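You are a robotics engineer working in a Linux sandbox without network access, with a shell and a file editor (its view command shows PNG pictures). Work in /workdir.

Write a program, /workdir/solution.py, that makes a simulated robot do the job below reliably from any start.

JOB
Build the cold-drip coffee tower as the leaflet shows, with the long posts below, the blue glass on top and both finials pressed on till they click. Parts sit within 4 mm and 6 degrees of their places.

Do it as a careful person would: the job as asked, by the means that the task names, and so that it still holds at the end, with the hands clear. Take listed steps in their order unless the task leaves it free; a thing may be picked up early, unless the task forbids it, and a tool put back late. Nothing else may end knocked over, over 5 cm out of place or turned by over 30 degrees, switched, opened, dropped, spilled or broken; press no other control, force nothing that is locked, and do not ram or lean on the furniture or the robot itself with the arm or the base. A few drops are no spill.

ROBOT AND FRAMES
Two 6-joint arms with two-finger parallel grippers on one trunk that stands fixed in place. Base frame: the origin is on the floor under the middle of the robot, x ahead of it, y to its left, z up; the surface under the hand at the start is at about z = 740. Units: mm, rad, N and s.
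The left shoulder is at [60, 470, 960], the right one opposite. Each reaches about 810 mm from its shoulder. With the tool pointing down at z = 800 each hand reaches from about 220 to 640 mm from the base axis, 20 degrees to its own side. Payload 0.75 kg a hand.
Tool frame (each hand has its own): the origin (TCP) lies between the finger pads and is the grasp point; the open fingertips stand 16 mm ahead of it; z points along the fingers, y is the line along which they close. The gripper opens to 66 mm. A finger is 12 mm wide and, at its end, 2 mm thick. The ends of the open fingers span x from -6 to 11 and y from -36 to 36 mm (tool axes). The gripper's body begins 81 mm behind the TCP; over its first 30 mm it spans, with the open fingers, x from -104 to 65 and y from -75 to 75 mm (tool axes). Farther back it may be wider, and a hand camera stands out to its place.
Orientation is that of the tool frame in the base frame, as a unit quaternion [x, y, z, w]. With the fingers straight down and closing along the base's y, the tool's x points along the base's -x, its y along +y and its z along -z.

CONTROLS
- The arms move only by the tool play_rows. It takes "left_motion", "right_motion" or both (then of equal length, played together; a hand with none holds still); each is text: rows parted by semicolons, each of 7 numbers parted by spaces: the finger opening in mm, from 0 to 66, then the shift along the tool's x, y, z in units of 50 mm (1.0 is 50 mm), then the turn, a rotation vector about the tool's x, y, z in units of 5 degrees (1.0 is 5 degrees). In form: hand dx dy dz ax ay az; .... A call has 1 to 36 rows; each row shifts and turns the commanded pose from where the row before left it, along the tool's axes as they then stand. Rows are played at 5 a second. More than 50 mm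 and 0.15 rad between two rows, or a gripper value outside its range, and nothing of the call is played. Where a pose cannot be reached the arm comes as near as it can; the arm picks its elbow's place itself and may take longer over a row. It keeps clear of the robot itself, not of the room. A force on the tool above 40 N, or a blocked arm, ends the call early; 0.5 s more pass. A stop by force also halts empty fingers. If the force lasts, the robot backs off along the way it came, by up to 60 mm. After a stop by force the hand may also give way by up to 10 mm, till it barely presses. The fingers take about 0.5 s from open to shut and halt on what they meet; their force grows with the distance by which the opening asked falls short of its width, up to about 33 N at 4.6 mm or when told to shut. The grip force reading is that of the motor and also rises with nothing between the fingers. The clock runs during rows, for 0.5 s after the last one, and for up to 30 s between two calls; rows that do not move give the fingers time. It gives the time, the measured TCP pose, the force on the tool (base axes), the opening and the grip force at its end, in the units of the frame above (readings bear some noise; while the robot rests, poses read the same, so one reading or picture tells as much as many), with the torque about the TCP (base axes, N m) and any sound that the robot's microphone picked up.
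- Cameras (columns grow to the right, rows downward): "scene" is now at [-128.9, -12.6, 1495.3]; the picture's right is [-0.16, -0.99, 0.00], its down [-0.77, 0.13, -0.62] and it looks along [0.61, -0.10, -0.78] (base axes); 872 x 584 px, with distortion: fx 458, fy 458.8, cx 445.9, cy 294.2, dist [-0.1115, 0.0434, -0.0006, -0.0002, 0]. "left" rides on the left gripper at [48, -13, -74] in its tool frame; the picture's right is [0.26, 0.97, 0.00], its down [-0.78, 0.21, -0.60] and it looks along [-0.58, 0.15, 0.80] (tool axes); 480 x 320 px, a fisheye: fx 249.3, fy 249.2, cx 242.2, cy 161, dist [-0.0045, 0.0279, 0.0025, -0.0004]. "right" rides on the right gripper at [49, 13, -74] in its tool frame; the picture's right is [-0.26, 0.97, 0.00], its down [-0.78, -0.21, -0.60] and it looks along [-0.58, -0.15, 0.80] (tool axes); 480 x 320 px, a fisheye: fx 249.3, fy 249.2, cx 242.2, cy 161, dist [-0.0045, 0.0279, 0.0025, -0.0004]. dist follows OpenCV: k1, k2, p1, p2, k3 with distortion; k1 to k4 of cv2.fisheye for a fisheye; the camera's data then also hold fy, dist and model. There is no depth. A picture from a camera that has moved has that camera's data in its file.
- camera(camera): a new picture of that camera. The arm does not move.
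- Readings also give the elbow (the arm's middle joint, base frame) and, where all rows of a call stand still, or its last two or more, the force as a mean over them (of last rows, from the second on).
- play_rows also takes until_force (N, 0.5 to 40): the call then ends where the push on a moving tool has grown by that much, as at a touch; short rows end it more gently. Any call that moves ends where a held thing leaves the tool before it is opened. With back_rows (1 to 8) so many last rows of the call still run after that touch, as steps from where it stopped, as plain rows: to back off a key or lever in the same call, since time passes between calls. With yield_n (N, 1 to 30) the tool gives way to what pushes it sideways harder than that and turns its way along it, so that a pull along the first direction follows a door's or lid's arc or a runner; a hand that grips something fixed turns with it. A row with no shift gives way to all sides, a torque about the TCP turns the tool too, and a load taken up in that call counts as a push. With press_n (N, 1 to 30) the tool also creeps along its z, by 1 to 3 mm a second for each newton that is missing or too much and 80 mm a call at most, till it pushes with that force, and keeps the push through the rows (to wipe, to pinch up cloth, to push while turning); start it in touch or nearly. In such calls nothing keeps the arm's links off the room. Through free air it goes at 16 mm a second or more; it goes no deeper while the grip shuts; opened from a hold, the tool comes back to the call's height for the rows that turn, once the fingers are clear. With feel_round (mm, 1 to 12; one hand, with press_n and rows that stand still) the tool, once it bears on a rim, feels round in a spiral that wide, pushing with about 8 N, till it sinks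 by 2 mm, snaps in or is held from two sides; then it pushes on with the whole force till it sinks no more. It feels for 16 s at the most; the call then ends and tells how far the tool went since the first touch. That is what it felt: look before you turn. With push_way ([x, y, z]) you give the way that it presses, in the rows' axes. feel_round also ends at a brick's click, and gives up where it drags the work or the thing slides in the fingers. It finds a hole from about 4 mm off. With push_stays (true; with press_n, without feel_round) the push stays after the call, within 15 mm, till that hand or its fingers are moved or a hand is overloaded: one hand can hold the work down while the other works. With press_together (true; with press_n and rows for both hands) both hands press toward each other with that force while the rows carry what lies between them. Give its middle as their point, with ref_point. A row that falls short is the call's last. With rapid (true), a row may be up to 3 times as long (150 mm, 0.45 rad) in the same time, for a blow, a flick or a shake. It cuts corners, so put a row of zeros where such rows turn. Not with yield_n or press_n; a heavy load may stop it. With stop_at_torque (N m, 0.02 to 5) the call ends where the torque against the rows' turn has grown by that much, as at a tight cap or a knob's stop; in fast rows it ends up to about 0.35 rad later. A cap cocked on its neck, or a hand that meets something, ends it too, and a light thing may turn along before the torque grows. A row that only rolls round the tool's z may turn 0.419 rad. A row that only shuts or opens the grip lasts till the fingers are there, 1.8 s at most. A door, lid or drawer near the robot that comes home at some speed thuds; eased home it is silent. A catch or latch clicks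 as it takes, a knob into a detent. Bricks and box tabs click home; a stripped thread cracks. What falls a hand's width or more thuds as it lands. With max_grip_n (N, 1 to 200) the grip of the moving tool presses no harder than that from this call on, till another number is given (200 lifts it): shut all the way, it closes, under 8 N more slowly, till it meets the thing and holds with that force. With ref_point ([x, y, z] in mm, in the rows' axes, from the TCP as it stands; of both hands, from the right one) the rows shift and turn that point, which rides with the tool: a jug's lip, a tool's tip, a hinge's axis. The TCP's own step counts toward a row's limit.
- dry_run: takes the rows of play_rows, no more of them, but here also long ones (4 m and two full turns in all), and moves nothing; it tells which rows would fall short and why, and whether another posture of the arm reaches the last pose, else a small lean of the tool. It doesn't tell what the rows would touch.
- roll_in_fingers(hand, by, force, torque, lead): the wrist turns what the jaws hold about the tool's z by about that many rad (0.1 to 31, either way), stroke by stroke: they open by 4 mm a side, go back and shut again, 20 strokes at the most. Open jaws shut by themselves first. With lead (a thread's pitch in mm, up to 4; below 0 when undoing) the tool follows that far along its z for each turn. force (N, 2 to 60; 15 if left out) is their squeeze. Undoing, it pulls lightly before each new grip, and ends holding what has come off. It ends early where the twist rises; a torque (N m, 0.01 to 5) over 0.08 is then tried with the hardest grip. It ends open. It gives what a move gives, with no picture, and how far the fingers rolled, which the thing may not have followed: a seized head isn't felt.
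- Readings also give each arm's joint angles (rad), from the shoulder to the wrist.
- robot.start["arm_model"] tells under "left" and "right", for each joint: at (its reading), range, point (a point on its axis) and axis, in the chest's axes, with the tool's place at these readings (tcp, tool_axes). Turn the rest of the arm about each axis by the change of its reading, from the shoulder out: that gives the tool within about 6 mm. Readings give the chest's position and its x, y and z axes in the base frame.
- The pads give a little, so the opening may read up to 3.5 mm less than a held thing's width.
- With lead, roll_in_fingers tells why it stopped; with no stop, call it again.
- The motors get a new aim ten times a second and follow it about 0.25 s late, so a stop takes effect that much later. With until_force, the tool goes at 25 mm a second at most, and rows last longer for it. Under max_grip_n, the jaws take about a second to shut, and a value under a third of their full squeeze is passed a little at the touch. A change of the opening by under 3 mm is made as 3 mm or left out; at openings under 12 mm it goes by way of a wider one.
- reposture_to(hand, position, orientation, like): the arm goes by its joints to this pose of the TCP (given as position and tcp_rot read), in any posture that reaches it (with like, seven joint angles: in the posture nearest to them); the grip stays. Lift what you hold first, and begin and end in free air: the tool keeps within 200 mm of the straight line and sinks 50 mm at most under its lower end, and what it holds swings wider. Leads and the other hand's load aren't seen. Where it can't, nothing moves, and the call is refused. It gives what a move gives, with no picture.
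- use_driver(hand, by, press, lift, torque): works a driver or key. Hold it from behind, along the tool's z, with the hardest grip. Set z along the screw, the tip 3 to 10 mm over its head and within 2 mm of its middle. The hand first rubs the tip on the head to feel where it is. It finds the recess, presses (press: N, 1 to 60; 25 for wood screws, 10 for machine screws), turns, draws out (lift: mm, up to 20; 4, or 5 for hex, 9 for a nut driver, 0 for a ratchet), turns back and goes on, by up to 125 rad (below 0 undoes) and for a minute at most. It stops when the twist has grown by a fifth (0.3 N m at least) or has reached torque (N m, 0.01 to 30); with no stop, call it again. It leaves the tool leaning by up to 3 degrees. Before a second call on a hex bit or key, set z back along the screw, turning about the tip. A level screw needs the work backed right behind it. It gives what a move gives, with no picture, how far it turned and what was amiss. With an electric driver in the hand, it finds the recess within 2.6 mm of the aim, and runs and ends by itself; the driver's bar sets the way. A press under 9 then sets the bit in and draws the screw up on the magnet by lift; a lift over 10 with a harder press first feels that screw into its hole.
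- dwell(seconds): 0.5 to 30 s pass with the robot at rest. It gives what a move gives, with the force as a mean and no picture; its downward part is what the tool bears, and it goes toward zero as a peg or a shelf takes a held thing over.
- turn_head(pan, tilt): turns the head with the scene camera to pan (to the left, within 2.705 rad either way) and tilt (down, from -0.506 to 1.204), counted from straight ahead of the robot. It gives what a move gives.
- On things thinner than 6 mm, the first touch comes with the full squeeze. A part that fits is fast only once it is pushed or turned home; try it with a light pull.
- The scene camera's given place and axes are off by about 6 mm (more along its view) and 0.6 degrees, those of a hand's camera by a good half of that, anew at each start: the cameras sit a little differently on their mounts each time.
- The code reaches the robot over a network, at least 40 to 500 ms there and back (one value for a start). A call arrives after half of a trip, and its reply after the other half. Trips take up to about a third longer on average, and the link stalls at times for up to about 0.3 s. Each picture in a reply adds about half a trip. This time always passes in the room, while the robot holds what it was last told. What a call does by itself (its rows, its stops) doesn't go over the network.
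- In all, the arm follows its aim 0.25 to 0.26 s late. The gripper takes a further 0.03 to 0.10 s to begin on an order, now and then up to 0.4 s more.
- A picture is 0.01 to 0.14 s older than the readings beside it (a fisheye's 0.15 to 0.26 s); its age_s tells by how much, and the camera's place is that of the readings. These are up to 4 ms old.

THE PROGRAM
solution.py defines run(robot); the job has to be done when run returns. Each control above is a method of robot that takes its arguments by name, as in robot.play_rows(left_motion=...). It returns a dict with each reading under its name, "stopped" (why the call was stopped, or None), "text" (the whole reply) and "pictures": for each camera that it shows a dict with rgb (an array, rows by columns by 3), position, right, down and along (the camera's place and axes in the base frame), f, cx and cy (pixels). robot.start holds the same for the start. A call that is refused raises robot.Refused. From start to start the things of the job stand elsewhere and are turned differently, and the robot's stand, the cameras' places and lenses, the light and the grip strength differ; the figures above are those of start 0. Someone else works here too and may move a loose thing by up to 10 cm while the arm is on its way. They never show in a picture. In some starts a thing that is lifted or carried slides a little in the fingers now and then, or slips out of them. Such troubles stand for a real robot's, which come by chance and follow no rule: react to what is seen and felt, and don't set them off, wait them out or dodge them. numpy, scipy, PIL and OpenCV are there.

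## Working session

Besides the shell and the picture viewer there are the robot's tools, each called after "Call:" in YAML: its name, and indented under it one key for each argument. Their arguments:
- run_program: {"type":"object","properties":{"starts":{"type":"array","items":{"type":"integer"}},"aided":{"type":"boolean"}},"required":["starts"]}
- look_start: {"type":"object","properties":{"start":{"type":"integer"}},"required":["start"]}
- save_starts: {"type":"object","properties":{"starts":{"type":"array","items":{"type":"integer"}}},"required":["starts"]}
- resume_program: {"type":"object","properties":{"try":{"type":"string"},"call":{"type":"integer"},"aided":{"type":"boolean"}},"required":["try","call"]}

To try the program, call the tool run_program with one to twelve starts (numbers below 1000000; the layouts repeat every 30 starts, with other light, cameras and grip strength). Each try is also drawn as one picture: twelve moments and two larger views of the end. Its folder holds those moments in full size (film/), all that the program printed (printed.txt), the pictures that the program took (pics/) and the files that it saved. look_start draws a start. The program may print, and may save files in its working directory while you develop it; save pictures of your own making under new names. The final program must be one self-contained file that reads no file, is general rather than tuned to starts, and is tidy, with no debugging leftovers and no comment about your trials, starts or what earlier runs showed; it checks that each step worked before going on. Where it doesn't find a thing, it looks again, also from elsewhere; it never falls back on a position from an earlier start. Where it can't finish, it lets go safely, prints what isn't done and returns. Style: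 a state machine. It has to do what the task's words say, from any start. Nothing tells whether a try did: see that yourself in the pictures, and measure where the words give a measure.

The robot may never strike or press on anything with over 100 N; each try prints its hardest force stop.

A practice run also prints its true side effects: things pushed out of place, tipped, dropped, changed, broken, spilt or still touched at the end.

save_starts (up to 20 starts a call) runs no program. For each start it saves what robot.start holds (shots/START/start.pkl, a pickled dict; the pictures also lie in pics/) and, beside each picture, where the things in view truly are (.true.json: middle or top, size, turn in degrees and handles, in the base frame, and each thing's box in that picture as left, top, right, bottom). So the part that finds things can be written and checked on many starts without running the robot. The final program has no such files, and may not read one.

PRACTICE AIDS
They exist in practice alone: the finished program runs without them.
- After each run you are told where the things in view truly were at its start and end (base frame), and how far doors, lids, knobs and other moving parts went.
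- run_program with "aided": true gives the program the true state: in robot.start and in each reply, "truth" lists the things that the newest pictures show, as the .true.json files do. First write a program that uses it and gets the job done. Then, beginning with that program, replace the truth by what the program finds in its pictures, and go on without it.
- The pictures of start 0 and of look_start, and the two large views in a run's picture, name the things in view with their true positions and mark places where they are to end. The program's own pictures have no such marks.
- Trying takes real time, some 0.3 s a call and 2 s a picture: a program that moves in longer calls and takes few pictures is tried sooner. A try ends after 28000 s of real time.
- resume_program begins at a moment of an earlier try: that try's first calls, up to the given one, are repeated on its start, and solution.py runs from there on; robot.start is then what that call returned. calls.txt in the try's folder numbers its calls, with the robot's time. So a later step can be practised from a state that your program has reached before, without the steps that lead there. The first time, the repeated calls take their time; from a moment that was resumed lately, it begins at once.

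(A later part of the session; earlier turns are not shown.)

```bash
cd /workdir && ./build.sh final && cat src/10_math.py src/20_shapes.py && cut -c1-160 src/28_palette.py | head -40; python3 -m pyflakes solution.py 2>&1 | head; awk 'length>125' solution.py | wc -l; grep -n -i "open(\|pickle\|truth\|start [0-9]\|debug\|todo\|trial\|earlier" solution.py
```

```text
2278 solution.py
"""Builds the cold-drip coffee tower.

Shape models of the parts and the fingers are fitted to the pictures of all three cameras; one filter joins what they
tell about the parts, the cameras and the arms' own errors. A state machine (Job) takes one part after another in the
leaflet's order: one hand carries, the other hand's camera watches the joint, and each seat is checked before going on.
Units are millimetres, radians and newtons.
"""

from collections import Counter, namedtuple
from functools import partial
from itertools import islice, product

import cv2
import numpy as np
from scipy.linalg import block_diag
from scipy.spatial import ConvexHull, cKDTree
from scipy.spatial.transform import Rotation

# ---------------------------------------------------------------- frames

UP = np.array([0.0, 0.0, 1.0])
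TABLE = 740.0
DEGREE = np.pi / 180


def unit(v):
    return v / np.maximum(np.linalg.norm(v, axis=-1, keepdims=True), 1e-12)


def length(v):
    return float(np.linalg.norm(v))


def wrap(angle):
    return (angle + np.pi) % (2 * np.pi) - np.pi


def turn(vector):
    """Rotation matrix of a rotation vector."""
    return cv2.Rodrigues(np.asarray(vector, float))[0]


def turn_vector(matrix):
    return Rotation.from_matrix(matrix).as_rotvec()


def about_y(angle):
    c, s = np.cos(angle), np.sin(angle)
    return np.array([[c, 0, s], [0, 1, 0], [-s, 0, c]])


def about_z(angle):
    c, s = np.cos(angle), np.sin(angle)
    return np.array([[c, -s, 0], [s, c, 0], [0, 0, 1]])


def cross_matrix(v):
    return np.array([[0, -v[2], v[1]], [v[2], 0, -v[0]], [-v[1], v[0], 0]])


def lever(origin, axes=np.eye(3)):
    """Maps a small shift and turn, given along these axes about this origin, to one about the outer origin."""
    return np.block([[axes, cross_matrix(origin) @ axes], [np.zeros((3, 3)), axes]])


def heading(yaw, pitch):
    """Tool axes with the fingers raised by pitch from straight down, towards the bearing yaw."""
    return about_z(yaw) @ about_y(np.pi - pitch)


class Pose:
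    """A rigid placement: position p and rotation matrix R."""

    def __init__(self, p=(0, 0, 0), R=None):
        self.p = np.array(p, float)
        self.R = np.eye(3) if R is None else np.array(R, float)

    def __mul__(self, other):
        return Pose(self.R @ other.p + self.p, self.R @ other.R)

    def inverse(self):
        return Pose(-self.R.T @ self.p, self.R.T)

    def out(self, points):
        """Points given in this frame, in the outer frame."""
        return np.asarray(points, float) @ self.R.T + self.p

    def into(self, points):
        """Points given in the outer frame, in this frame."""
        return (np.asarray(points, float) - self.p) @ self.R

    def shifted(self, shift):
        return Pose(self.p + shift, self.R)

    def nudged(self, twist):
        """Shifted by twist[:3] and turned about its own origin by twist[3:], in the outer axes."""
        return Pose(self.p + twist[:3], turn(twist[3:]) @ self.R)

    def twist_to(self, other):
        return np.r_[other.p - self.p, turn_vector(other.R @ self.R.T)]

    @property
    def lean(self):
        return float(np.arccos(np.clip(self.R[2, 2], -1, 1)))


# ---------------------------------------------------------------- shapes

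TOP, IRON, BRASS, WALNUT, BEECH, AMBER, BLUE, CLEAR, BLACK, STEEL, OTHER, UNSEEN = range(12)


class Shape:
    """A part as turned profiles and convex blocks, with the lines that can show as its outline.

    A profile is (x, y, [(radius, height, stuff of the band up to the next point), ...]);
    a block is (corner points, stuff); vague is how many millimetres its edges may seem off in a picture.
    """

    def __init__(self, profiles=(), blocks=(), spacing=2.0, vague=0.15):
        self.bands = np.array([(x, y, a[0], a[1], b[0], b[1] + 0.01 * (a[1] == b[1]), a[2])
                               for x, y, points in profiles
                               for a, b in zip(points, points[1:])]).reshape(-1, 7)
        self.blocks = []
        points, tangents, skin = [], [], []
        for x, y, r0, z0, r1, z1, _ in self.bands:
            for t in np.linspace(0, 1, 2 + int(np.hypot(r1 - r0, z1 - z0) / 6)):
                r = r0 + t * (r1 - r0)
                a = np.linspace(0, 2 * np.pi, 1 + int(r), endpoint=False)
                skin.append(np.c_[x + r * np.cos(a), y + r * np.sin(a), z0 + t * (z1 - z0) + 0 * a])
        for x, y, profile in profiles:
            for r, z, _ in profile:
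                if r > 0:
                    a = np.linspace(0, 2 * np.pi, max(24, int(2 * np.pi * r / spacing)), endpoint=False)
                    points.append(np.c_[x + r * np.cos(a), y + r * np.sin(a), z + 0 * a])
                    tangents.append(np.c_[-np.sin(a), np.cos(a), 0 * a] * (a[1] * r))
        for corners, stuff in blocks:
            hull = ConvexHull(np.array(corners, float))
            self.blocks.append((np.unique(hull.equations.round(6), axis=0), stuff))
            for a, b, c in hull.points[hull.simplices]:
                count = 1 + int(max(length(b - a), length(c - a), length(c - b)) / 6)
                u, v = np.array(np.triu_indices(count + 1))[:, :, None] / count
                skin.append(a + u * (b - a) + (1 - v) * (c - a))
            for i, j in zip(*np.nonzero(hull.neighbors > np.arange(len(hull.simplices))[:, None])):
                if hull.equations[i, :3] @ hull.equations[hull.neighbors[i, j], :3] < 0.9995:
                    a, b = hull.points[np.delete(hull.simplices[i], j)]
                    count = max(1, int(length(b - a) / spacing))
                    points.append(a + (b - a) * (np.arange(count)[:, None] + 0.5) / count)
                    tangents.append(np.tile((b - a) / count, (count, 1)))
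        self.points, self.tangents = np.vstack(points), np.vstack(tangents)
        skin = np.vstack(skin)
        self.skin = skin[np.unique(np.rint(skin / 5), axis=0, return_index=True)[1]]
        self.stuffs = sorted({int(kind) for kind in self.bands[:, 6]} | {kind for _, kind in self.blocks})
        self.low, self.high = self.points.min(0), self.points.max(0)
        self.middle = (self.low + self.high) / 2
        self.reach = float(np.linalg.norm(self.points - self.middle, axis=1).max()) + 1
        self.spacing, self.vague = spacing, vague

    def cast(self, origin, rays):
        """Distance to the first hit of each unit ray, and the stuff there."""
        depth, stuff = np.full(len(rays), np.inf), np.full(len(rays), OTHER)
        to_middle = self.middle - origin
        near = np.flatnonzero(to_middle @ to_middle - np.maximum(rays @ to_middle, 0) ** 2 < self.reach ** 2)
        if not len(near):
            return depth, stuff
        d = rays[near]
        hits, stuffs = [], []
        with np.errstate(all="ignore"):
            if len(self.bands):
                x, y, r0, z0, r1, z1, kind = self.bands.T
                slope = (r1 - r0) / (z1 - z0)
                ox, oy, radius = origin[0] - x, origin[1] - y, r0 + slope * (origin[2] - z0)
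                a = (d[:, :2] ** 2).sum(1)[:, None] - (d[:, 2:] * slope) ** 2
                b = d[:, :1] * ox + d[:, 1:2] * oy - d[:, 2:] * slope * radius
                root = np.sqrt(b * b - a * (ox * ox + oy * oy - radius * radius))
                for t in ((-b - root) / a, (-b + root) / a):
                    z = origin[2] + t * d[:, 2:]
                    hits.append(np.where((t > 0) & ((z - z0) * (z - z1) <= 0), t, np.inf))
                    stuffs.append(kind)
            for planes, kind in self.blocks:
                rate = d @ planes[:, :3].T
                t = -(planes[:, :3] @ origin + planes[:, 3]) / rate
                enter = np.where(rate < 0, t, -np.inf).max(1)
                leave = np.where(rate >= 0, t, np.inf).min(1)
                hits.append(np.where((enter < leave) & (enter > 0), enter, np.inf)[:, None])
                stuffs.append([kind])
        hits = np.hstack(hits)
        depth[near] = hits.min(1)
        stuff[near] = np.where(np.isfinite(depth[near]), np.concatenate(stuffs)[hits.argmin(1)], OTHER)
        return depth, stuff

    def outline(self, eye):
        """Points where, seen from the eye, the part ends or one stuff meets another.

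        Gives the points, their tangents (as long as the piece of line that each stands for),
        the outward directions across the line of sight, and the stuff inside.
        """
        points, tangents = [self.points], [self.tangents]
        for x, y, r0, z0, r1, z1, _ in self.bands:
            slope, away = (r1 - r0) / (z1 - z0), np.hypot(eye[0] - x, eye[1] - y)
            cosine = (r0 + slope * (eye[2] - z0)) / max(away, 1e-6)
            if abs(cosine) < 1 and abs(z1 - z0) > 1:
                count = max(1, int(np.hypot(r1 - r0, z1 - z0) / self.spacing))
                for side in (-1, 1):
                    a = np.arctan2(eye[1] - y, eye[0] - x) + side * np.arccos(cosine)
                    line = np.array([(r1 - r0) * np.cos(a), (r1 - r0) * np.sin(a), z1 - z0]) / count
                    start = np.array([x + r0 * np.cos(a), y + r0 * np.sin(a), z0])
                    points.append(start + line * (np.arange(count)[:, None] + 0.5))
                    tangents.append(np.tile(line, (count, 1)))
        points, tangents = np.vstack(points), np.vstack(tangents)
        sight = points - eye
        far = np.linalg.norm(sight, axis=1)
        across = unit(np.cross(tangents, sight))
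        depth, stuff = self.cast(eye, unit(np.vstack([sight - 0.04 * across, sight + 0.04 * across])))
        depth, stuff = depth.reshape(2, -1), stuff.reshape(2, -1)
        flip = depth[1] < depth[0]
        inside = np.where(flip, stuff[1], stuff[0])
        keep = ((stuff[0] != stuff[1]) & (stuff != UNSEEN).all(0)
                & (np.abs(depth.min(0) - far) < 2.5) & (depth.max(0) > far - 0.5))
        across[flip] *= -1
        return points[keep], tangents[keep], across[keep], inside[keep]


def slab(half_x, half_y, z0, z1, corner=0.0, x=0.0):
    """Corner points of a plate with rounded corners."""
    arc = np.linspace(0, np.pi / 2, 6 if corner else 1)
    return [(x + sx * (half_x - corner + corner * np.cos(a)), sy * (half_y - corner + corner * np.sin(a)), z)
            for sx in (-1, 1) for sy in (-1, 1) for a in arc for z in (z0, z1)]


# Colour clusters of each stuff: share, mean and the lower triangle of the covariance's root.
PALETTE = (
    (TOP, 0.10, (-0.255, 0.003, 0.005), (0.163, -0.001, 0.017, -0.004, 0.011, 0.018)),
    (TOP, 0.90, (0.013, -0.001, -0.002), (0.074, -0.001, 0.011, -0.002, 0.002, 0.013)),
    (IRON, 0.80, (-0.888, -0.049, -0.076), (0.150, 0.008, 0.024, 0.007, 0.007, 0.021)),
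    (IRON, 0.20, (-1.408, -0.059, -0.055), (0.242, 0.013, 0.068, -0.004, 0.052, 0.045)),
    (BRASS, 0.42, (-1.134, 0.242, 1.680), (0.241, -0.020, 0.021, -0.281, 0.012, 0.199)),
    (BRASS, 0.13, (-1.830, 0.330, 1.773), (0.184, -0.029, 0.088, 0.202, 0.004, 0.199)),
    (BRASS, 0.34, (-0.835, 0.209, 0.992), (0.315, -0.028, 0.027, -0.201, 0.132, 0.180)),
    (BRASS, 0.12, (-1.452, 0.393, 1.931), (0.126, -0.020, 0.028, -0.199, -0.007, 0.241)),
    (WALNUT, 0.46, (-1.726, 0.430, 0.787), (0.232, -0.022, 0.035, -0.075, 0.081, 0.179)),
    (WALNUT, 0.18, (-1.153, 0.264, 0.207), (0.280, -0.037, 0.064, -0.039, 0.061, 0.051)),
    (WALNUT, 0.37, (-1.318, 0.356, 0.426), (0.231, -0.021, 0.038, -0.063, 0.069, 0.086)),
    (BEECH, 0.35, (-1.236, 0.286, 0.782), (0.347, -0.025, 0.032, -0.199, 0.098, 0.119)),
    (BEECH, 0.65, (-0.555, 0.220, 0.414), (0.175, -0.018, 0.020, -0.062, 0.031, 0.039)),
    (AMBER, 0.19, (-0.686, 0.233, 0.206), (0.199, -0.068, 0.042, -0.081, 0.042, 0.039)),
    (AMBER, 0.50, (-1.044, 0.381, 0.547), (0.132, -0.028, 0.042, -0.106, 0.059, 0.099)),
    (AMBER, 0.32, (-1.422, 0.474, 1.374), (0.215, -0.034, 0.038, -0.322, 0.039, 0.223)),
    (BLUE, 0.87, (-0.596, -0.290, -0.203), (0.136, 0.054, 0.058, 0.028, 0.019, 0.025)),
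    (BLUE, 0.13, (-0.667, -0.237, -0.103), (0.095, 0.028, 0.055, 0.008, 0.033, 0.039)),
    (CLEAR, 0.03, (-0.574, -0.053, 0.036), (0.153, 0.014, 0.026, 0.005, 0.019, 0.032)),
    (CLEAR, 0.97, (-0.381, -0.120, -0.024), (0.142, 0.009, 0.025, -0.001, 0.006, 0.019)),
    (BLACK, 0.60, (-1.723, -0.016, 0.052), (0.347, 0.027, 0.089, 0.005, 0.095, 0.064)),
    (BLACK, 0.40, (-2.396, 0.111, 0.268), (0.382, 0.011, 0.104, 0.060, 0.114, 0.154)),
    (STEEL, 0.12, (-0.900, 0.045, 0.044), (0.232, -0.035, 0.060, -0.040, 0.052, 0.031)),
    (STEEL, 0.88, (-0.354, -0.018, -0.027), (0.164, 0.001, 0.016, -0.003, 0.009, 0.019)),
)
python3.13: No module named pyflakes
0
```

```bash
cd /workdir && cat src/30_view.py; wc src/*
```

```text
# ---------------------------------------------------------------- pictures

def colour_features(rgb):
    """Brightness and two hue ratios, as logarithms, of colours given relative to the table's white."""
    r, g, b = np.moveaxis(np.log(np.maximum(rgb, 0) + 0.04), -1, 0)
    return np.stack([(r + g + b) / 3, r - g, g - b], -1)


def stuff_odds(rgb):
    """For each colour the probability of each stuff."""
    features = colour_features(rgb).astype(np.float32)
    odds = np.zeros(features.shape[:-1] + (OTHER + 1,), np.float32)
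    for stuff, share, mean, triangle in PALETTE:
        root = np.zeros((3, 3), np.float32)
        root[np.tril_indices(3)] = triangle
        z = (features - np.float32(mean)) @ np.linalg.inv(root).T
        odds[..., stuff] += share / np.linalg.det(root) * (1 + (z * z).sum(-1) / 8) ** -5.5
    odds[..., OTHER] += 1.5
    return odds / odds.sum(-1, keepdims=True)


class View:
    """One picture with its lens and the pose that the robot gave for it."""

    def __init__(self, picture):
        self.rgb = np.asarray(picture["rgb"], np.float32)
        self.size = np.array(self.rgb.shape[1::-1])
        self.focal = np.array([picture["f"], picture.get("fy", picture["f"])])
        self.centre = np.array([picture["cx"], picture["cy"]])
        self.dist = np.r_[picture.get("dist", []), np.zeros(5)]
        self.fisheye = picture.get("model") == "fisheye"
        u, _, v = np.linalg.svd(np.array([picture["right"], picture["down"], picture["along"]], float).T)
        self.given = Pose(picture["position"], u @ v)
        self.pose = self.given
        self.white = None
        self.odds = None

    def pixels(self, points):
        """Where points of the base frame show; far outside the picture if they lie behind the lens."""
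        x, y, z = np.moveaxis(self.pose.into(points), -1, 0)
        k = self.dist
        if self.fisheye:
            radius = np.maximum(np.hypot(x, y), 1e-9)
            angle = np.minimum(np.arctan2(radius, z), 1.5)
            a2 = angle * angle
            scale = angle * (1 + a2 * (k[0] + a2 * (k[1] + a2 * (k[2] + a2 * k[3])))) / radius
            x, y = x * scale, y * scale
        else:
            z = np.maximum(z, 1e-3)
            x, y = np.clip(x / z, -3, 3), np.clip(y / z, -3, 3)
            r2 = x * x + y * y
            scale = 1 + r2 * (k[0] + r2 * (k[1] + r2 * k[4]))
            x, y = (x * scale + 2 * k[2] * x * y + k[3] * (r2 + 2 * x * x),
                    y * scale + k[2] * (r2 + 2 * y * y) + 2 * k[3] * x * y)
        return np.stack([x, y], -1) * self.focal + self.centre

    def shows(self, pixels, margin=3):
        return ((pixels >= margin) & (pixels <= self.size - 1 - margin)).all(-1)

    def sample(self, image, pixels):
        flat = pixels.reshape(-1, 2).astype(np.float32)
        padded = np.resize(flat, (len(flat) // 512 + 1, 512, 2))
        values = cv2.remap(image, padded, None, cv2.INTER_LINEAR, borderMode=cv2.BORDER_REPLICATE)
        return values.reshape(-1, *image.shape[2:])[:len(flat)].reshape(pixels.shape[:-1] + image.shape[2:])

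    def balance(self, table, fallback):
        """Takes the colour at these points of the table as white, and works out what stuff each pixel may show."""
        colours = self.sample(self.rgb, self.pixels(table)) if len(table) else np.zeros((0, 3))
        bright = colours.min(1)
        self.white = fallback
        if len(colours) > 100 and np.percentile(bright, 80) > 110:
            level = np.percentile(bright, 80)
            self.white = np.median(colours[(bright > 0.88 * level) & (bright < 1.08 * level)], 0)
        self.odds = stuff_odds(self.rgb / self.white)

    def chance(self, pixels, stuff):
        """Probability of the given stuff at the given pixels."""
        x, y = np.moveaxis(np.clip(np.rint(pixels), 0, self.size - 1).astype(int), -1, 0)
        return self.odds[y, x, stuff]


DECK_FRONT, DECK_TOP = 170.0, 833.0      # the robot's own deck, which carries the arms


def cast_all(bodies, eye, rays):
    """First hit of each ray among (shape, pose) pairs: depth, stuff and the body's number."""
    depth, stuff, owner = np.full(len(rays), np.inf), np.full(len(rays), OTHER), np.full(len(rays), -1)
    for number, (shape, pose) in enumerate(bodies):
        d, s = shape.cast(pose.into(eye), rays @ pose.R)
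        nearer = d < depth
        depth[nearer], stuff[nearer], owner[nearer] = d[nearer], s[nearer], number
    return depth, stuff, owner


def screened(eye, points, balls):
    """Which points the robot's deck or one of the balls hides from the eye."""
    sight = points - eye
    far = np.linalg.norm(sight, axis=1)[:, None]
    along = sight / far @ (balls[:, :3] - eye).T
    miss = ((balls[:, :3] - eye) ** 2).sum(1) - along ** 2
    hidden = ((miss < balls[:, 3] ** 2) & (along > 0) & (along < far)).any(1)
    if eye[0] < DECK_FRONT:
        hidden |= eye[2] + sight[:, 2] * (DECK_FRONT + 4 - eye[0]) / np.maximum(sight[:, 0], 1e-6) < DECK_TOP
    return hidden


class Outlines:
    """The outline points that the wanted bodies should show in a view, about one in every few pixels."""

    def __init__(self, view, bodies, wanted, balls, step=3.0):
        eye, found = view.pose.p, []
        for number in wanted:
            shape, pose = bodies[number]
            middle = pose.out(shape.middle)
            spread = view.focal[0] * shape.reach / max(length(middle - eye) - shape.reach, 1)
            if not view.shows(view.pixels(middle), -2 * spread):
                continue
            points, tangents, across, inside = shape.outline(pose.into(eye))
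            world, tangents = pose.out(points), tangents @ pose.R.T
            pixels = view.pixels(world)
            pieces = np.linalg.norm(view.pixels(world + tangents) - pixels, axis=1)
            marks = np.floor(np.cumsum(np.minimum(pieces, step)) / np.clip(pieces.sum() / 60, step / 2, step))
            keep = (np.diff(marks, prepend=0) > 0) & view.shows(pixels, 4) & ~screened(eye, world, balls)
            found.append((np.full(keep.sum(), number), world[keep], tangents[keep], (across @ pose.R.T)[keep],
                          inside[keep]))
        empty = (np.zeros(0, int), *np.zeros((3, 0, 3)), np.zeros(0, int))
        owner, world, tangents, across, inside = (np.concatenate(c) for c in zip(empty, *found))
        sight = world - eye
        far = np.linalg.norm(sight, axis=1)
        pixel = (far / view.focal[0])[:, None] * across
        rays = np.vstack([sight + k * pixel for k in (-1.2, -0.2, 0.2, 1.5, 3.5)])
        depth, stuff, hit = (a.reshape(5, -1) for a in cast_all(bodies, eye, unit(rays)))
        keep = ((hit[1] == owner) & (stuff[0] == inside) & (stuff[1] == inside) & (stuff[2] != inside)
                & (stuff[3] != inside) & (stuff[2] == stuff[3]) & (depth[2] > far - 4)
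                & ~((stuff[4] == UNSEEN) | ((stuff[4] == BLACK) & (depth[4] < far - 4))))
        self.owner, self.world, self.inside = owner[keep], world[keep], inside[keep]
        self.trust = np.where(world[:, 2] < TABLE + 4, 0.15, np.where(depth[2] - far < 4, 0.5, 1.0))[keep]
        self.slack = np.minimum(np.array([shape.vague for shape, _ in bodies])[self.owner] * view.focal[0] / far[keep], 3)
        self.pixels = view.pixels(self.world)
        along = unit(view.pixels(self.world + 0.1 * unit(tangents[keep])) - self.pixels)
        normal = along[:, ::-1] * (1, -1)
        outward = view.pixels(self.world + 0.1 * across[keep]) - self.pixels
        self.normal = normal * np.sign((normal * outward).sum(1))[:, None]
        rates = (view.pixels(self.world[:, None] + 0.05 * np.eye(3)) - self.pixels[:, None]).transpose(0, 2, 1) / 0.05
        self.rates = np.concatenate([rates, np.cross(self.world[:, None], rates)], 2)

    def match(self, view, chosen, shifts, blur):
        """For each set of pixel shifts of the chosen points, how much more their stuff shows inside than outside."""
        steps = (1.5 + blur * (np.arange(len(chosen)) * 0.618 % 1))[:, None] * self.normal[chosen]
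        pixels, stuff = self.pixels[chosen] + shifts, self.inside[chosen]
        return (view.chance(pixels - steps, stuff) - view.chance(pixels + steps, stuff)).mean(-1)

    def search(self, view, reach):
        """Looks along each point's normal for its edge: the offset in pixels and a quality from 0 to 1."""
        reach = (reach + self.slack)[:, None]
        steps = np.arange(-2 * int(reach.max(initial=0) + 4), 2 * int(reach.max(initial=0) + 4) + 1) / 2
        line = self.pixels[:, None] + steps[:, None] * self.normal[:, None]
        side = self.normal[:, None, ::-1] * (1, -1)
        colour = sum(view.sample(view.rgb, line + k * side) for k in (-1, 0, 1)) / (3 * view.white)
        own = view.chance(line, self.inside[:, None])
        slope = np.linalg.norm(colour[:, 9:-5] - colour[:, 5:-9], axis=2)
        deeper = view.chance(line[:, 2:-12] - 1.5 * self.slack[:, None, None] * self.normal[:, None], self.inside[:, None])
        inner = np.maximum(deeper, own[:, 4:-10])
        outer = np.minimum(own[:, 10:-4], own[:, 12:-2])
        peak = (slope >= np.roll(slope, 1, 1)) & (slope > np.roll(slope, -1, 1))
        offsets = steps[7:-7]
        quality = peak * np.tanh(slope / 0.1) ** 2 * np.sqrt(inner) * (1 - 0.85 * outer) * (np.abs(offsets) <= reach)
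        best = (quality * np.exp(-0.5 * (offsets / reach) ** 2)).argmax(1)
        rows = np.arange(len(best))
        left, top, right = (slope[rows, np.clip(best + k, 0, len(offsets) - 1)] for k in (-2, 0, 2))
        fine = np.clip(0.5 * (left - right) / np.minimum(left - 2 * top + right, -1e-6), -0.5, 0.5)
        return offsets[best] + fine, quality[rows, best]
   105    404   3182 src/10_math.py
   123    959   7116 src/20_shapes.py
    68    602   4082 src/25_parts.py
    28    284   2240 src/28_palette.py
   173   1253   9678 src/30_view.py
   260   1314  11179 src/40_bodies.py
   326   2255  18751 src/45_world.py
   385   2722  20954 src/50_plan.py
   154    911   7805 src/55_drive.py
   656   3531  31894 src/60_job.py
  2278  14235 116881 total
```

```bash
cd /workdir && cp solution.py /tmp/final_051.py && cp -r src /tmp/src_051 && tail -3 solution.py
```

```text
def run(robot):
    Job(robot).run()
```

Call:
run_program:
  starts: [74,75,76,77,78,79,80,81,82,83,84,85]
  aided: false

```text
start 74: the program ran to its end; ended at 761 s after 388 calls; force stops 0; side effects: none; picture: runs/051_start74/film.png
truly, at the start (base frame, mm): iron tower base middle [478.0, 93.0, 759.0], turned -179.0 degrees; long post middle [422.0, 381.0, 817.0], turned -81.0 degrees; short post middle [437.0, 282.0, 797.0], turned -81.0 degrees; wooden bridge middle [232.0, 328.0, 746.0], turned -85.0 degrees; long post middle [429.0, 332.0, 817.0], turned -81.0 degrees; short post middle [445.0, 233.0, 797.0], turned -81.0 degrees; wooden bridge middle [334.0, 256.0, 746.0], turned -88.0 degrees; small carafe middle [400.0, -335.0, 778.0], turned 96.0 degrees; amber brewing glass middle [304.0, 95.0, 769.0], turned -79.0 degrees; stemmed filter middle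 [447.0, -46.0, 774.0], turned 180.0 degrees; blue water glass middle [276.0, -143.0, 780.0], turned -43.0 degrees; wooden lid middle [213.0, 72.0, 755.0], turned 121.0 degrees; brass finial middle [403.0, -51.0, 752.0], turned -176.0 degrees; brass finial middle [478.0, -215.0, 752.0], turned -99.0 degrees; peg board middle [433.0, 307.0, 752.0], turned -81.0 degrees
truly, at the end (base frame, mm): iron tower base middle [478.0, 93.0, 759.0], turned -179.0 degrees; long post middle [410.0, 92.0, 827.0], turned -113.0 degrees; short post middle [410.0, 92.0, 924.0], turned -102.0 degrees; wooden bridge middle [479.0, 93.0, 954.0], turned 0.0 degrees; short post middle [547.0, 93.0, 924.0], turned -56.0 degrees; wooden bridge middle [479.0, 93.0, 871.0], turned 1.0 degrees; small carafe middle [478.0, 93.0, 798.0], turned 127.0 degrees; amber brewing glass middle [480.0, 94.0, 886.0], turned -65.0 degrees; stemmed filter middle [480.0, 92.0, 895.0], turned 156.0 degrees; blue water glass middle [479.0, 93.0, 980.0], turned -17.0 degrees; wooden lid middle [479.0, 93.0, 1028.0], turned -130.0 degrees; brass finial middle [547.0, 93.0, 973.0], turned 174.0 degrees; brass finial middle [410.0, 92.0, 973.0], turned -74.0 degrees; peg board middle [434.0, 307.0, 752.0], turned -81.0 degrees
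the tower is built

start 75: the program ran to its end; ended at 780 s after 395 calls; force stops 0; side effects: none; picture: runs/051_start75/film.png
truly, at the start (base frame, mm): iron tower base middle [497.0, -92.0, 759.0], turned -92.0 degrees; long post middle [635.0, 58.0, 817.0], turned -95.0 degrees; short post middle [625.0, -42.0, 797.0], turned -95.0 degrees; wooden bridge middle [311.0, 86.0, 746.0], turned 69.0 degrees; long post middle [630.0, 8.0, 817.0], turned -95.0 degrees; short post middle [621.0, -92.0, 797.0], turned -95.0 degrees; wooden bridge middle [480.0, 153.0, 746.0], turned -82.0 degrees; small carafe middle [522.0, -260.0, 778.0], turned -110.0 degrees; amber brewing glass middle [465.0, -392.0, 769.0], turned -108.0 degrees; stemmed filter middle [388.0, -114.0, 774.0], turned -14.0 degrees; blue water glass middle [663.0, -194.0, 780.0], turned 78.0 degrees; wooden lid middle [348.0, -345.0, 755.0], turned 142.0 degrees; brass finial middle [314.0, -155.0, 752.0], turned 52.0 degrees; brass finial middle [402.0, -231.0, 752.0], turned -66.0 degrees; peg board middle [628.0, -17.0, 752.0], turned -95.0 degrees
truly, at the end (base frame, mm): iron tower base middle [497.0, -92.0, 759.0], turned -92.0 degrees; long post middle [500.0, -24.0, 827.0], turned -109.0 degrees; short post middle [500.0, -24.0, 924.0], turned -27.0 degrees; wooden bridge middle [498.0, -91.0, 871.0], turned 88.0 degrees; long post middle [495.0, -160.0, 827.0], turned -179.0 degrees; short post middle [495.0, -160.0, 924.0], turned -140.0 degrees; wooden bridge middle [497.0, -91.0, 954.0], turned -92.0 degrees; small carafe middle [496.0, -92.0, 798.0], turned -93.0 degrees; amber brewing glass middle [499.0, -91.0, 886.0], turned -61.0 degrees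; stemmed filter middle [498.0, -91.0, 895.0], turned -21.0 degrees; blue water glass middle [497.0, -91.0, 980.0], turned 106.0 degrees; wooden lid middle [497.0, -92.0, 1028.0], turned 153.0 degrees; brass finial middle [500.0, -24.0, 973.0], turned 56.0 degrees; brass finial middle [495.0, -160.0, 973.0], turned -31.0 degrees; juice beaker middle [395.0, 755.0, 773.0], turned -90.0 degrees
the tower is built

start 76: the program ran to its end; ended at 688 s after 375 calls; force stops 0; side effects: none; picture: runs/051_start76/film.png
truly, at the start (base frame, mm): iron tower base middle [492.0, -4.0, 759.0], turned 52.0 degrees; long post middle [527.0, 291.0, 817.0], turned -59.0 degrees; short post middle [578.0, 205.0, 797.0], turned -59.0 degrees; wooden bridge middle [313.0, 176.0, 746.0], turned -72.0 degrees; long post middle [553.0, 248.0, 817.0], turned -59.0 degrees; short post middle [604.0, 162.0, 797.0], turned -59.0 degrees; wooden bridge middle [430.0, 210.0, 746.0], turned -90.0 degrees; small carafe middle [542.0, -288.0, 778.0], turned 177.0 degrees; amber brewing glass middle [537.0, -198.0, 769.0], turned -116.0 degrees; stemmed filter middle [317.0, -265.0, 774.0], turned -33.0 degrees; blue water glass middle [396.0, -428.0, 780.0], turned -129.0 degrees; wooden lid middle [437.0, -204.0, 755.0], turned 56.0 degrees; brass finial middle [324.0, -157.0, 752.0], turned -84.0 degrees; brass finial middle [340.0, -201.0, 752.0], turned -143.0 degrees; peg board middle [566.0, 227.0, 752.0], turned -59.0 degrees
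truly, at the end (base frame, mm): iron tower base middle [492.0, -4.0, 759.0], turned 52.0 degrees; long post middle [450.0, -58.0, 827.0], turned -98.0 degrees; short post middle [534.0, 50.0, 924.0], turned -79.0 degrees; wooden bridge middle [493.0, -4.0, 871.0], turned -128.0 degrees; long post middle [534.0, 50.0, 827.0], turned -73.0 degrees; short post middle [451.0, -58.0, 924.0], turned -99.0 degrees; wooden bridge middle [492.0, -4.0, 954.0], turned -127.0 degrees; small carafe middle [492.0, -3.0, 798.0], turned -154.0 degrees; amber brewing glass middle [494.0, -4.0, 886.0], turned -76.0 degrees; stemmed filter middle [494.0, -4.0, 895.0], turned 53.0 degrees; blue water glass middle [491.0, -3.0, 980.0], turned -101.0 degrees; wooden lid middle [491.0, -3.0, 1028.0], turned 66.0 degrees; brass finial middle [534.0, 50.0, 973.0], turned -68.0 degrees; brass finial middle [451.0, -58.0, 973.0], turned -144.0 degrees
the tower is built

start 77: the program ran to its end; ended at 671 s after 365 calls; force stops 0; side effects: none; picture: runs/051_start77/film.png
truly, at the start (base frame, mm): iron tower base middle [508.0, 51.0, 759.0], turned 33.0 degrees; long post middle [467.0, 343.0, 817.0], turned -88.0 degrees; short post middle [471.0, 243.0, 797.0], turned -88.0 degrees; wooden bridge middle [265.0, 229.0, 746.0], turned -86.0 degrees; long post middle [469.0, 293.0, 817.0], turned -88.0 degrees; short post middle [473.0, 193.0, 797.0], turned -88.0 degrees; wooden bridge middle [373.0, 315.0, 746.0], turned -97.0 degrees; small carafe middle [465.0, -156.0, 778.0], turned -92.0 degrees; amber brewing glass middle [438.0, -326.0, 769.0], turned -139.0 degrees; stemmed filter middle [344.0, -277.0, 774.0], turned 132.0 degrees; blue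 water glass middle [566.0, -242.0, 780.0], turned -21.0 degrees; wooden lid middle [246.0, 91.0, 755.0], turned -91.0 degrees; brass finial middle [335.0, 67.0, 752.0], turned -11.0 degrees; brass finial middle [337.0, -52.0, 752.0], turned 47.0 degrees; peg board middle [470.0, 268.0, 752.0], turned -88.0 degrees
truly, at the end (base frame, mm): iron tower base middle [508.0, 51.0, 759.0], turned 33.0 degrees; long post middle [566.0, 87.0, 827.0], turned -99.0 degrees; short post middle [566.0, 88.0, 924.0], turned -74.0 degrees; wooden bridge middle [508.0, 51.0, 954.0], turned 33.0 degrees; long post middle [451.0, 14.0, 827.0], turned -117.0 degrees; short post middle [451.0, 14.0, 924.0], turned -99.0 degrees; wooden bridge middle [508.0, 51.0, 871.0], turned -147.0 degrees; small carafe middle [509.0, 51.0, 798.0], turned 13.0 degrees; amber brewing glass middle [507.0, 51.0, 886.0], turned -112.0 degrees; stemmed filter middle [508.0, 51.0, 895.0], turned 153.0 degrees; blue water glass middle [508.0, 51.0, 980.0], turned 12.0 degrees; wooden lid middle [508.0, 51.0, 1028.0], turned 32.0 degrees; brass finial middle [451.0, 14.0, 973.0], turned -26.0 degrees; brass finial middle [566.0, 88.0, 973.0], turned 68.0 degrees; peg board middle [470.0, 268.0, 752.0], turned -87.0 degrees
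trouble: the right arm stopped: right hand out of reach, approached as far as the arm can
the tower is built

start 78: the program ran to its end; ended at 791 s after 373 calls; force stops 0; side effects: none; picture: runs/051_start78/film.png
truly, at the start (base frame, mm): iron tower base middle [485.0, 35.0, 759.0], turned -76.0 degrees; long post middle [518.0, 354.0, 817.0], turned -58.0 degrees; short post middle [571.0, 269.0, 797.0], turned -58.0 degrees; wooden bridge middle [238.0, 236.0, 746.0], turned -93.0 degrees; long post middle [544.0, 311.0, 817.0], turned -58.0 degrees; short post middle [597.0, 226.0, 797.0], turned -58.0 degrees; wooden bridge middle [401.0, 305.0, 746.0], turned 92.0 degrees; small carafe middle [436.0, -174.0, 778.0], turned -53.0 degrees; amber brewing glass middle [230.0, -104.0, 769.0], turned -159.0 degrees; stemmed filter middle [294.0, -230.0, 774.0], turned 38.0 degrees; blue water glass middle [557.0, -234.0, 780.0], turned 0.0 degrees; wooden lid middle [357.0, -83.0, 755.0], turned -4.0 degrees; brass finial middle [240.0, 79.0, 752.0], turned 89.0 degrees; brass finial middle [292.0, -18.0, 752.0], turned -15.0 degrees; juice beaker middle [345.0, 905.0, 773.0], turned -90.0 degrees; auger middle [340.0, 995.0, 778.0], turned -90.0 degrees
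truly, at the end (base frame, mm): iron tower base middle [485.0, 35.0, 759.0], turned -76.0 degrees; long post middle [469.0, 101.0, 827.0], turned -81.0 degrees; short post middle [468.0, 101.0, 924.0], turned -75.0 degrees; wooden bridge middle [484.0, 35.0, 954.0], turned 104.0 degrees; long post middle [501.0, -31.0, 827.0], turned -85.0 degrees; short post middle [501.0, -31.0, 924.0], turned -58.0 degrees; wooden bridge middle [485.0, 34.0, 871.0], turned 104.0 degrees; small carafe middle [485.0, 35.0, 798.0], turned -69.0 degrees; amber brewing glass middle [486.0, 34.0, 886.0], turned -73.0 degrees; stemmed filter middle [486.0, 35.0, 895.0], turned 45.0 degrees; blue water glass middle [484.0, 35.0, 980.0], turned 32.0 degrees; wooden lid middle [485.0, 34.0, 1028.0], turned 10.0 degrees; brass finial middle [501.0, -31.0, 973.0], turned 13.0 degrees; brass finial middle [468.0, 101.0, 973.0], turned 9.0 degrees
trouble: the left arm stopped: left hand out of reach, approached as far as the arm can
the tower is built

start 79: the program ran to its end; ended at 729 s after 363 calls; force stops 0; side effects: none; picture: runs/051_start79/film.png
truly, at the start (base frame, mm): iron tower base middle [521.0, 15.0, 759.0], turned 172.0 degrees; long post middle [532.0, 325.0, 817.0], turned -94.0 degrees; short post middle [526.0, 226.0, 797.0], turned -94.0 degrees; wooden bridge middle [319.0, 366.0, 746.0], turned -77.0 degrees; long post middle [529.0, 276.0, 817.0], turned -94.0 degrees; short post middle [522.0, 176.0, 797.0], turned -94.0 degrees; wooden bridge middle [430.0, 260.0, 746.0], turned -90.0 degrees; small carafe middle [531.0, -200.0, 778.0], turned 6.0 degrees; amber brewing glass middle [315.0, -69.0, 769.0], turned 42.0 degrees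; stemmed filter middle [471.0, -97.0, 774.0], turned -97.0 degrees; blue water glass middle [491.0, -295.0, 780.0], turned 47.0 degrees; wooden lid middle [372.0, -167.0, 755.0], turned -33.0 degrees; brass finial middle [366.0, 92.0, 752.0], turned 42.0 degrees; brass finial middle [603.0, 222.0, 752.0], turned -11.0 degrees; peg board middle [527.0, 251.0, 752.0], turned -94.0 degrees
truly, at the end (base frame, mm): iron tower base middle [521.0, 14.0, 759.0], turned 172.0 degrees; long post middle [454.0, 24.0, 827.0], turned -128.0 degrees; short post middle [589.0, 5.0, 924.0], turned -127.0 degrees; wooden bridge middle [521.0, 14.0, 954.0], turned 172.0 degrees; long post middle [589.0, 5.0, 827.0], turned 147.0 degrees; short post middle [454.0, 23.0, 924.0], turned -108.0 degrees; wooden bridge middle [521.0, 14.0, 871.0], turned -8.0 degrees; small carafe middle [521.0, 14.0, 798.0], turned 77.0 degrees; amber brewing glass middle [522.0, 13.0, 886.0], turned 65.0 degrees; stemmed filter middle [522.0, 13.0, 895.0], turned -50.0 degrees; blue water glass middle [522.0, 13.0, 980.0], turned 77.0 degrees; wooden lid middle [523.0, 13.0, 1028.0], turned -34.0 degrees; brass finial middle [589.0, 5.0, 973.0], turned 48.0 degrees; brass finial middle [454.0, 23.0, 973.0], turned -23.0 degrees
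the tower is built

start 80: the program ran to its end; ended at 683 s after 357 calls; force stops 0; side effects: none; picture: runs/051_start80/film.png
truly, at the start (base frame, mm): iron tower base middle [520.0, -73.0, 759.0], turned 4.0 degrees; long post middle [492.0, 180.0, 817.0], turned -70.0 degrees; short post middle [527.0, 86.0, 797.0], turned -70.0 degrees; wooden bridge middle [248.0, 11.0, 746.0], turned -84.0 degrees; long post middle [510.0, 133.0, 817.0], turned -70.0 degrees; short post middle [544.0, 40.0, 797.0], turned -70.0 degrees; wooden bridge middle [392.0, 146.0, 746.0], turned -82.0 degrees; small carafe middle [345.0, -353.0, 778.0], turned 38.0 degrees; amber brewing glass middle [623.0, -211.0, 769.0], turned -28.0 degrees; stemmed filter middle [425.0, -295.0, 774.0], turned 166.0 degrees; blue water glass middle [501.0, -399.0, 780.0], turned -161.0 degrees; wooden lid middle [374.0, -516.0, 755.0], turned 153.0 degrees; brass finial middle [462.0, -188.0, 752.0], turned 24.0 degrees; brass finial middle [312.0, -204.0, 752.0], turned 14.0 degrees; coffee tower leaflet middle [727.0, -487.0, 873.0], turned -89.0 degrees; peg board middle [518.0, 110.0, 752.0], turned -70.0 degrees
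truly, at the end (base frame, mm): iron tower base middle [520.0, -73.0, 759.0], turned 4.0 degrees; long post middle [588.0, -68.0, 827.0], turned -68.0 degrees; short post middle [588.0, -68.0, 924.0], turned -52.0 degrees; wooden bridge middle [521.0, -73.0, 871.0], turned -176.0 degrees; long post middle [452.0, -78.0, 827.0], turned -86.0 degrees; short post middle [452.0, -77.0, 924.0], turned -92.0 degrees; wooden bridge middle [521.0, -72.0, 954.0], turned -177.0 degrees; small carafe middle [521.0, -72.0, 798.0], turned 35.0 degrees; amber brewing glass middle [521.0, -73.0, 886.0], turned -7.0 degrees; stemmed filter middle [522.0, -73.0, 895.0], turned 158.0 degrees; blue water glass middle [521.0, -72.0, 980.0], turned -122.0 degrees; wooden lid middle [521.0, -72.0, 1028.0], turned -149.0 degrees; brass finial middle [588.0, -68.0, 973.0], turned 28.0 degrees; brass finial middle [452.0, -77.0, 973.0], turned 6.0 degrees; juice beaker middle [345.0, 755.0, 773.0], turned -90.0 degrees; auger middle [340.0, 845.0, 778.0], turned -90.0 degrees
trouble: the right arm stopped: right hand out of reach, approached as far as the arm can
the tower is built

start 81: the program ran to its end; ended at 723 s after 387 calls; force stops 0; side effects: none; picture: runs/051_start81/film.png
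truly, at the start (base frame, mm): iron tower base middle [557.0, -35.0, 759.0], turned 4.0 degrees; long post middle [512.0, 257.0, 817.0], turned -81.0 degrees; short post middle [527.0, 159.0, 797.0], turned -81.0 degrees; wooden bridge middle [308.0, 206.0, 746.0], turned -97.0 degrees; long post middle [519.0, 208.0, 817.0], turned -81.0 degrees; short post middle [535.0, 109.0, 797.0], turned -81.0 degrees; wooden bridge middle [415.0, 190.0, 746.0], turned -93.0 degrees; small carafe middle [516.0, -216.0, 778.0], turned -77.0 degrees; amber brewing glass middle [371.0, -195.0, 769.0], turned -124.0 degrees; stemmed filter middle [293.0, -135.0, 774.0], turned -75.0 degrees; blue water glass middle [522.0, -372.0, 780.0], turned 180.0 degrees; wooden lid middle [338.0, 41.0, 755.0], turned -14.0 degrees; brass finial middle [617.0, 72.0, 752.0], turned -74.0 degrees; brass finial middle [343.0, -104.0, 752.0], turned 96.0 degrees; peg board middle [523.0, 183.0, 752.0], turned -81.0 degrees
truly, at the end (base frame, mm): iron tower base middle [557.0, -35.0, 759.0], turned 4.0 degrees; long post middle [625.0, -31.0, 827.0], turned -105.0 degrees; short post middle [625.0, -31.0, 924.0], turned -98.0 degrees; wooden bridge middle [558.0, -36.0, 871.0], turned -176.0 degrees; long post middle [489.0, -40.0, 827.0], turned -105.0 degrees; short post middle [489.0, -39.0, 924.0], turned -116.0 degrees; wooden bridge middle [558.0, -34.0, 954.0], turned -176.0 degrees; small carafe middle [558.0, -35.0, 798.0], turned -84.0 degrees; amber brewing glass middle [559.0, -36.0, 886.0], turned -125.0 degrees; stemmed filter middle [559.0, -35.0, 895.0], turned -89.0 degrees; blue water glass middle [558.0, -34.0, 980.0], turned -145.0 degrees; wooden lid middle [560.0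, -34.0, 1028.0], turned -34.0 degrees; brass finial middle [489.0, -39.0, 973.0], turned -94.0 degrees; brass finial middle [625.0, -31.0, 973.0], turned 82.0 degrees
trouble: the blue glass is not where it was
the tower is built

start 82: the program ran to its end; ended at 712 s after 370 calls; force stops 0; side effects: none; picture: runs/051_start82/film.png
truly, at the start (base frame, mm): iron tower base middle [383.0, -144.0, 759.0], turned 1.0 degrees; long post middle [517.0, 204.0, 817.0], turned -88.0 degrees; short post middle [520.0, 104.0, 797.0], turned -88.0 degrees; wooden bridge middle [312.0, 151.0, 746.0], turned -95.0 degrees; long post middle [518.0, 154.0, 817.0], turned -88.0 degrees; short post middle [522.0, 54.0, 797.0], turned -88.0 degrees; wooden bridge middle [417.0, 81.0, 746.0], turned -86.0 degrees; small carafe middle [481.0, -353.0, 778.0], turned 119.0 degrees; amber brewing glass middle [330.0, -426.0, 769.0], turned 169.0 degrees; stemmed filter middle [540.0, -126.0, 774.0], turned -159.0 degrees; blue water glass middle [619.0, -380.0, 780.0], turned -129.0 degrees; wooden lid middle [298.0, -255.0, 755.0], turned 74.0 degrees; brass finial middle [588.0, 42.0, 752.0], turned -119.0 degrees; brass finial middle [648.0, -138.0, 752.0], turned 30.0 degrees; peg board middle [519.0, 129.0, 752.0], turned -88.0 degrees
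truly, at the end (base frame, mm): iron tower base middle [383.0, -144.0, 759.0], turned 1.0 degrees; long post middle [315.0, -145.0, 827.0], turned -121.0 degrees; short post middle [450.0, -144.0, 924.0], turned -125.0 degrees; wooden bridge middle [383.0, -144.0, 871.0], turned -179.0 degrees; long post middle [450.0, -143.0, 827.0], turned -41.0 degrees; short post middle [315.0, -145.0, 924.0], turned -89.0 degrees; wooden bridge middle [382.0, -144.0, 954.0], turned -178.0 degrees; small carafe middle [382.0, -145.0, 800.0], turned 151.0 degrees; amber brewing glass middle [384.0, -143.0, 886.0], turned -153.0 degrees; stemmed filter middle [383.0, -143.0, 895.0], turned -110.0 degrees; blue water glass middle [383.0, -144.0, 980.0], turned -87.0 degrees; wooden lid middle [382.0, -144.0, 1028.0], turned 99.0 degrees; brass finial middle [315.0, -145.0, 973.0], turned -135.0 degrees; brass finial middle [450.0, -144.0, 973.0], turned 37.0 degrees; juice beaker middle [395.0, 755.0, 773.0], turned -90.0 degrees; auger middle [390.0, 845.0, 778.0], turned -90.0 degrees
the tower is built

start 83: the program ran to its end; ended at 778 s after 372 calls; force stops 0; side effects: none; picture: runs/051_start83/film.png
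truly, at the start (base frame, mm): iron tower base middle [468.0, -77.0, 759.0], turned 176.0 degrees; long post middle [520.0, 177.0, 817.0], turned -68.0 degrees; short post middle [557.0, 84.0, 797.0], turned -68.0 degrees; wooden bridge middle [265.0, 67.0, 746.0], turned -73.0 degrees; long post middle [539.0, 130.0, 817.0], turned -68.0 degrees; short post middle [576.0, 38.0, 797.0], turned -68.0 degrees; wooden bridge middle [396.0, 127.0, 746.0], turned -77.0 degrees; small carafe middle [510.0, -323.0, 778.0], turned -6.0 degrees; amber brewing glass middle [634.0, -146.0, 769.0], turned -18.0 degrees; stemmed filter middle [433.0, -290.0, 774.0], turned -152.0 degrees; blue water glass middle [473.0, -197.0, 780.0], turned -121.0 degrees; wooden lid middle [236.0, -190.0, 755.0], turned -115.0 degrees; brass finial middle [233.0, 247.0, 752.0], turned 4.0 degrees; brass finial middle [338.0, -319.0, 752.0], turned 33.0 degrees; peg board middle [548.0, 107.0, 752.0], turned -68.0 degrees
truly, at the end (base frame, mm): iron tower base middle [468.0, -77.0, 759.0], turned 176.0 degrees; long post middle [400.0, -72.0, 827.0], turned -94.0 degrees; short post middle [399.0, -72.0, 924.0], turned -88.0 degrees; wooden bridge middle [467.0, -77.0, 871.0], turned 177.0 degrees; long post middle [536.0, -81.0, 827.0], turned -148.0 degrees; short post middle [536.0, -81.0, 924.0], turned -47.0 degrees; wooden bridge middle [468.0, -78.0, 954.0], turned 176.0 degrees; small carafe middle [468.0, -77.0, 798.0], turned 34.0 degrees; amber brewing glass middle [466.0, -77.0, 886.0], turned -16.0 degrees; stemmed filter middle [466.0, -78.0, 895.0], turned -131.0 degrees; blue water glass middle [469.0, -77.0, 980.0], turned -113.0 degrees; wooden lid middle [469.0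, -77.0, 1028.0], turned 175.0 degrees; brass finial middle [399.0, -72.0, 973.0], turned 121.0 degrees; brass finial middle [536.0, -81.0, 973.0], turned 47.0 degrees; juice beaker middle [345.0, 755.0, 773.0], turned -90.0 degrees; strainer cone middle [450.0, 795.0, 774.0], turned -90.0 degrees
the tower is built

start 84: the program ran to its end; ended at 709 s after 358 calls; force stops 0; side effects: none; picture: runs/051_start84/film.png
truly, at the start (base frame, mm): iron tower base middle [528.0, 23.0, 759.0], turned 0.0 degrees; long post middle [559.0, 324.0, 817.0], turned -120.0 degrees; short post middle [509.0, 237.0, 797.0], turned -120.0 degrees; wooden bridge middle [256.0, 276.0, 746.0], turned 77.0 degrees; long post middle [534.0, 280.0, 817.0], turned -120.0 degrees; short post middle [484.0, 194.0, 797.0], turned -120.0 degrees; wooden bridge middle [389.0, 248.0, 746.0], turned -90.0 degrees; small carafe middle [277.0, -403.0, 778.0], turned -140.0 degrees; amber brewing glass middle [272.0, -266.0, 769.0], turned -117.0 degrees; stemmed filter middle [255.0, 83.0, 774.0], turned -180.0 degrees; blue water glass middle [320.0, -47.0, 780.0], turned -16.0 degrees; wooden lid middle [531.0, -242.0, 755.0], turned 132.0 degrees; brass finial middle [393.0, -7.0, 752.0], turned 7.0 degrees; brass finial middle [351.0, 78.0, 752.0], turned 163.0 degrees; peg board middle [522.0, 259.0, 752.0], turned -120.0 degrees
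truly, at the end (base frame, mm): iron tower base middle [528.0, 23.0, 759.0], turned 0.0 degrees; long post middle [596.0, 24.0, 827.0], turned -54.0 degrees; short post middle [596.0, 24.0, 924.0], turned -137.0 degrees; wooden bridge middle [529.0, 25.0, 954.0], turned -179.0 degrees; long post middle [460.0, 23.0, 827.0], turned -144.0 degrees; short post middle [461.0, 23.0, 924.0], turned -138.0 degrees; wooden bridge middle [529.0, 24.0, 871.0], turned -179.0 degrees; small carafe middle [529.0, 24.0, 798.0], turned 16.0 degrees; amber brewing glass middle [529.0, 24.0, 886.0], turned 15.0 degrees; stemmed filter middle [530.0, 24.0, 895.0], turned -143.0 degrees; blue water glass middle [529.0, 25.0, 980.0], turned -28.0 degrees; wooden lid middle [528.0, 25.0, 1028.0], turned 157.0 degrees; brass finial middle [461.0, 23.0, 973.0], turned -58.0 degrees; brass finial middle [596.0, 24.0, 973.0], turned -178.0 degrees
the tower is built

start 85: the program ran to its end; ended at 644 s after 353 calls; force stops 0; side effects: none; picture: runs/051_start85/film.png
truly, at the start (base frame, mm): iron tower base middle [431.0, -98.0, 759.0], turned -108.0 degrees; long post middle [545.0, 268.0, 817.0], turned -97.0 degrees; short post middle [534.0, 169.0, 797.0], turned -97.0 degrees; wooden bridge middle [246.0, 135.0, 746.0], turned 96.0 degrees; long post middle [539.0, 218.0, 817.0], turned -97.0 degrees; short post middle [528.0, 119.0, 797.0], turned -97.0 degrees; wooden bridge middle [375.0, 207.0, 746.0], turned -93.0 degrees; small carafe middle [267.0, -175.0, 778.0], turned -22.0 degrees; amber brewing glass middle [341.0, -368.0, 769.0], turned -126.0 degrees; stemmed filter middle [420.0, -263.0, 774.0], turned 105.0 degrees; blue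 water glass middle [466.0, -333.0, 780.0], turned -1.0 degrees; wooden lid middle [558.0, -344.0, 755.0], turned 96.0 degrees; brass finial middle [318.0, 8.0, 752.0], turned 143.0 degrees; brass finial middle [557.0, -53.0, 752.0], turned 142.0 degrees; peg board middle [537.0, 194.0, 752.0], turned -97.0 degrees; coffee tower leaflet middle [753.0, -348.0, 873.0], turned -90.0 degrees
truly, at the end (base frame, mm): iron tower base middle [431.0, -99.0, 759.0], turned -108.0 degrees; long post middle [410.0, -163.0, 827.0], turned -48.0 degrees; short post middle [411.0, -163.0, 924.0], turned -104.0 degrees; wooden bridge middle [432.0, -98.0, 871.0], turned 72.0 degrees; long post middle [452.0, -34.0, 827.0], turned -126.0 degrees; short post middle [452.0, -34.0, 924.0], turned -114.0 degrees; wooden bridge middle [432.0, -98.0, 954.0], turned -108.0 degrees; small carafe middle [431.0, -99.0, 798.0], turned -45.0 degrees; amber brewing glass middle [432.0, -98.0, 886.0], turned -82.0 degrees; stemmed filter middle [433.0, -98.0, 895.0], turned 123.0 degrees; blue water glass middle [433.0, -97.0, 980.0], turned 26.0 degrees; wooden lid middle [432.0, -97.0, 1028.0], turned 126.0 degrees; brass finial middle [452.0, -34.0, 973.0], turned 131.0 degrees; brass finial middle [411.0, -163.0, 973.0], turned 94.0 degrees; juice beaker middle [345.0, 805.0, 773.0], turned -90.0 degrees
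the tower is built
```

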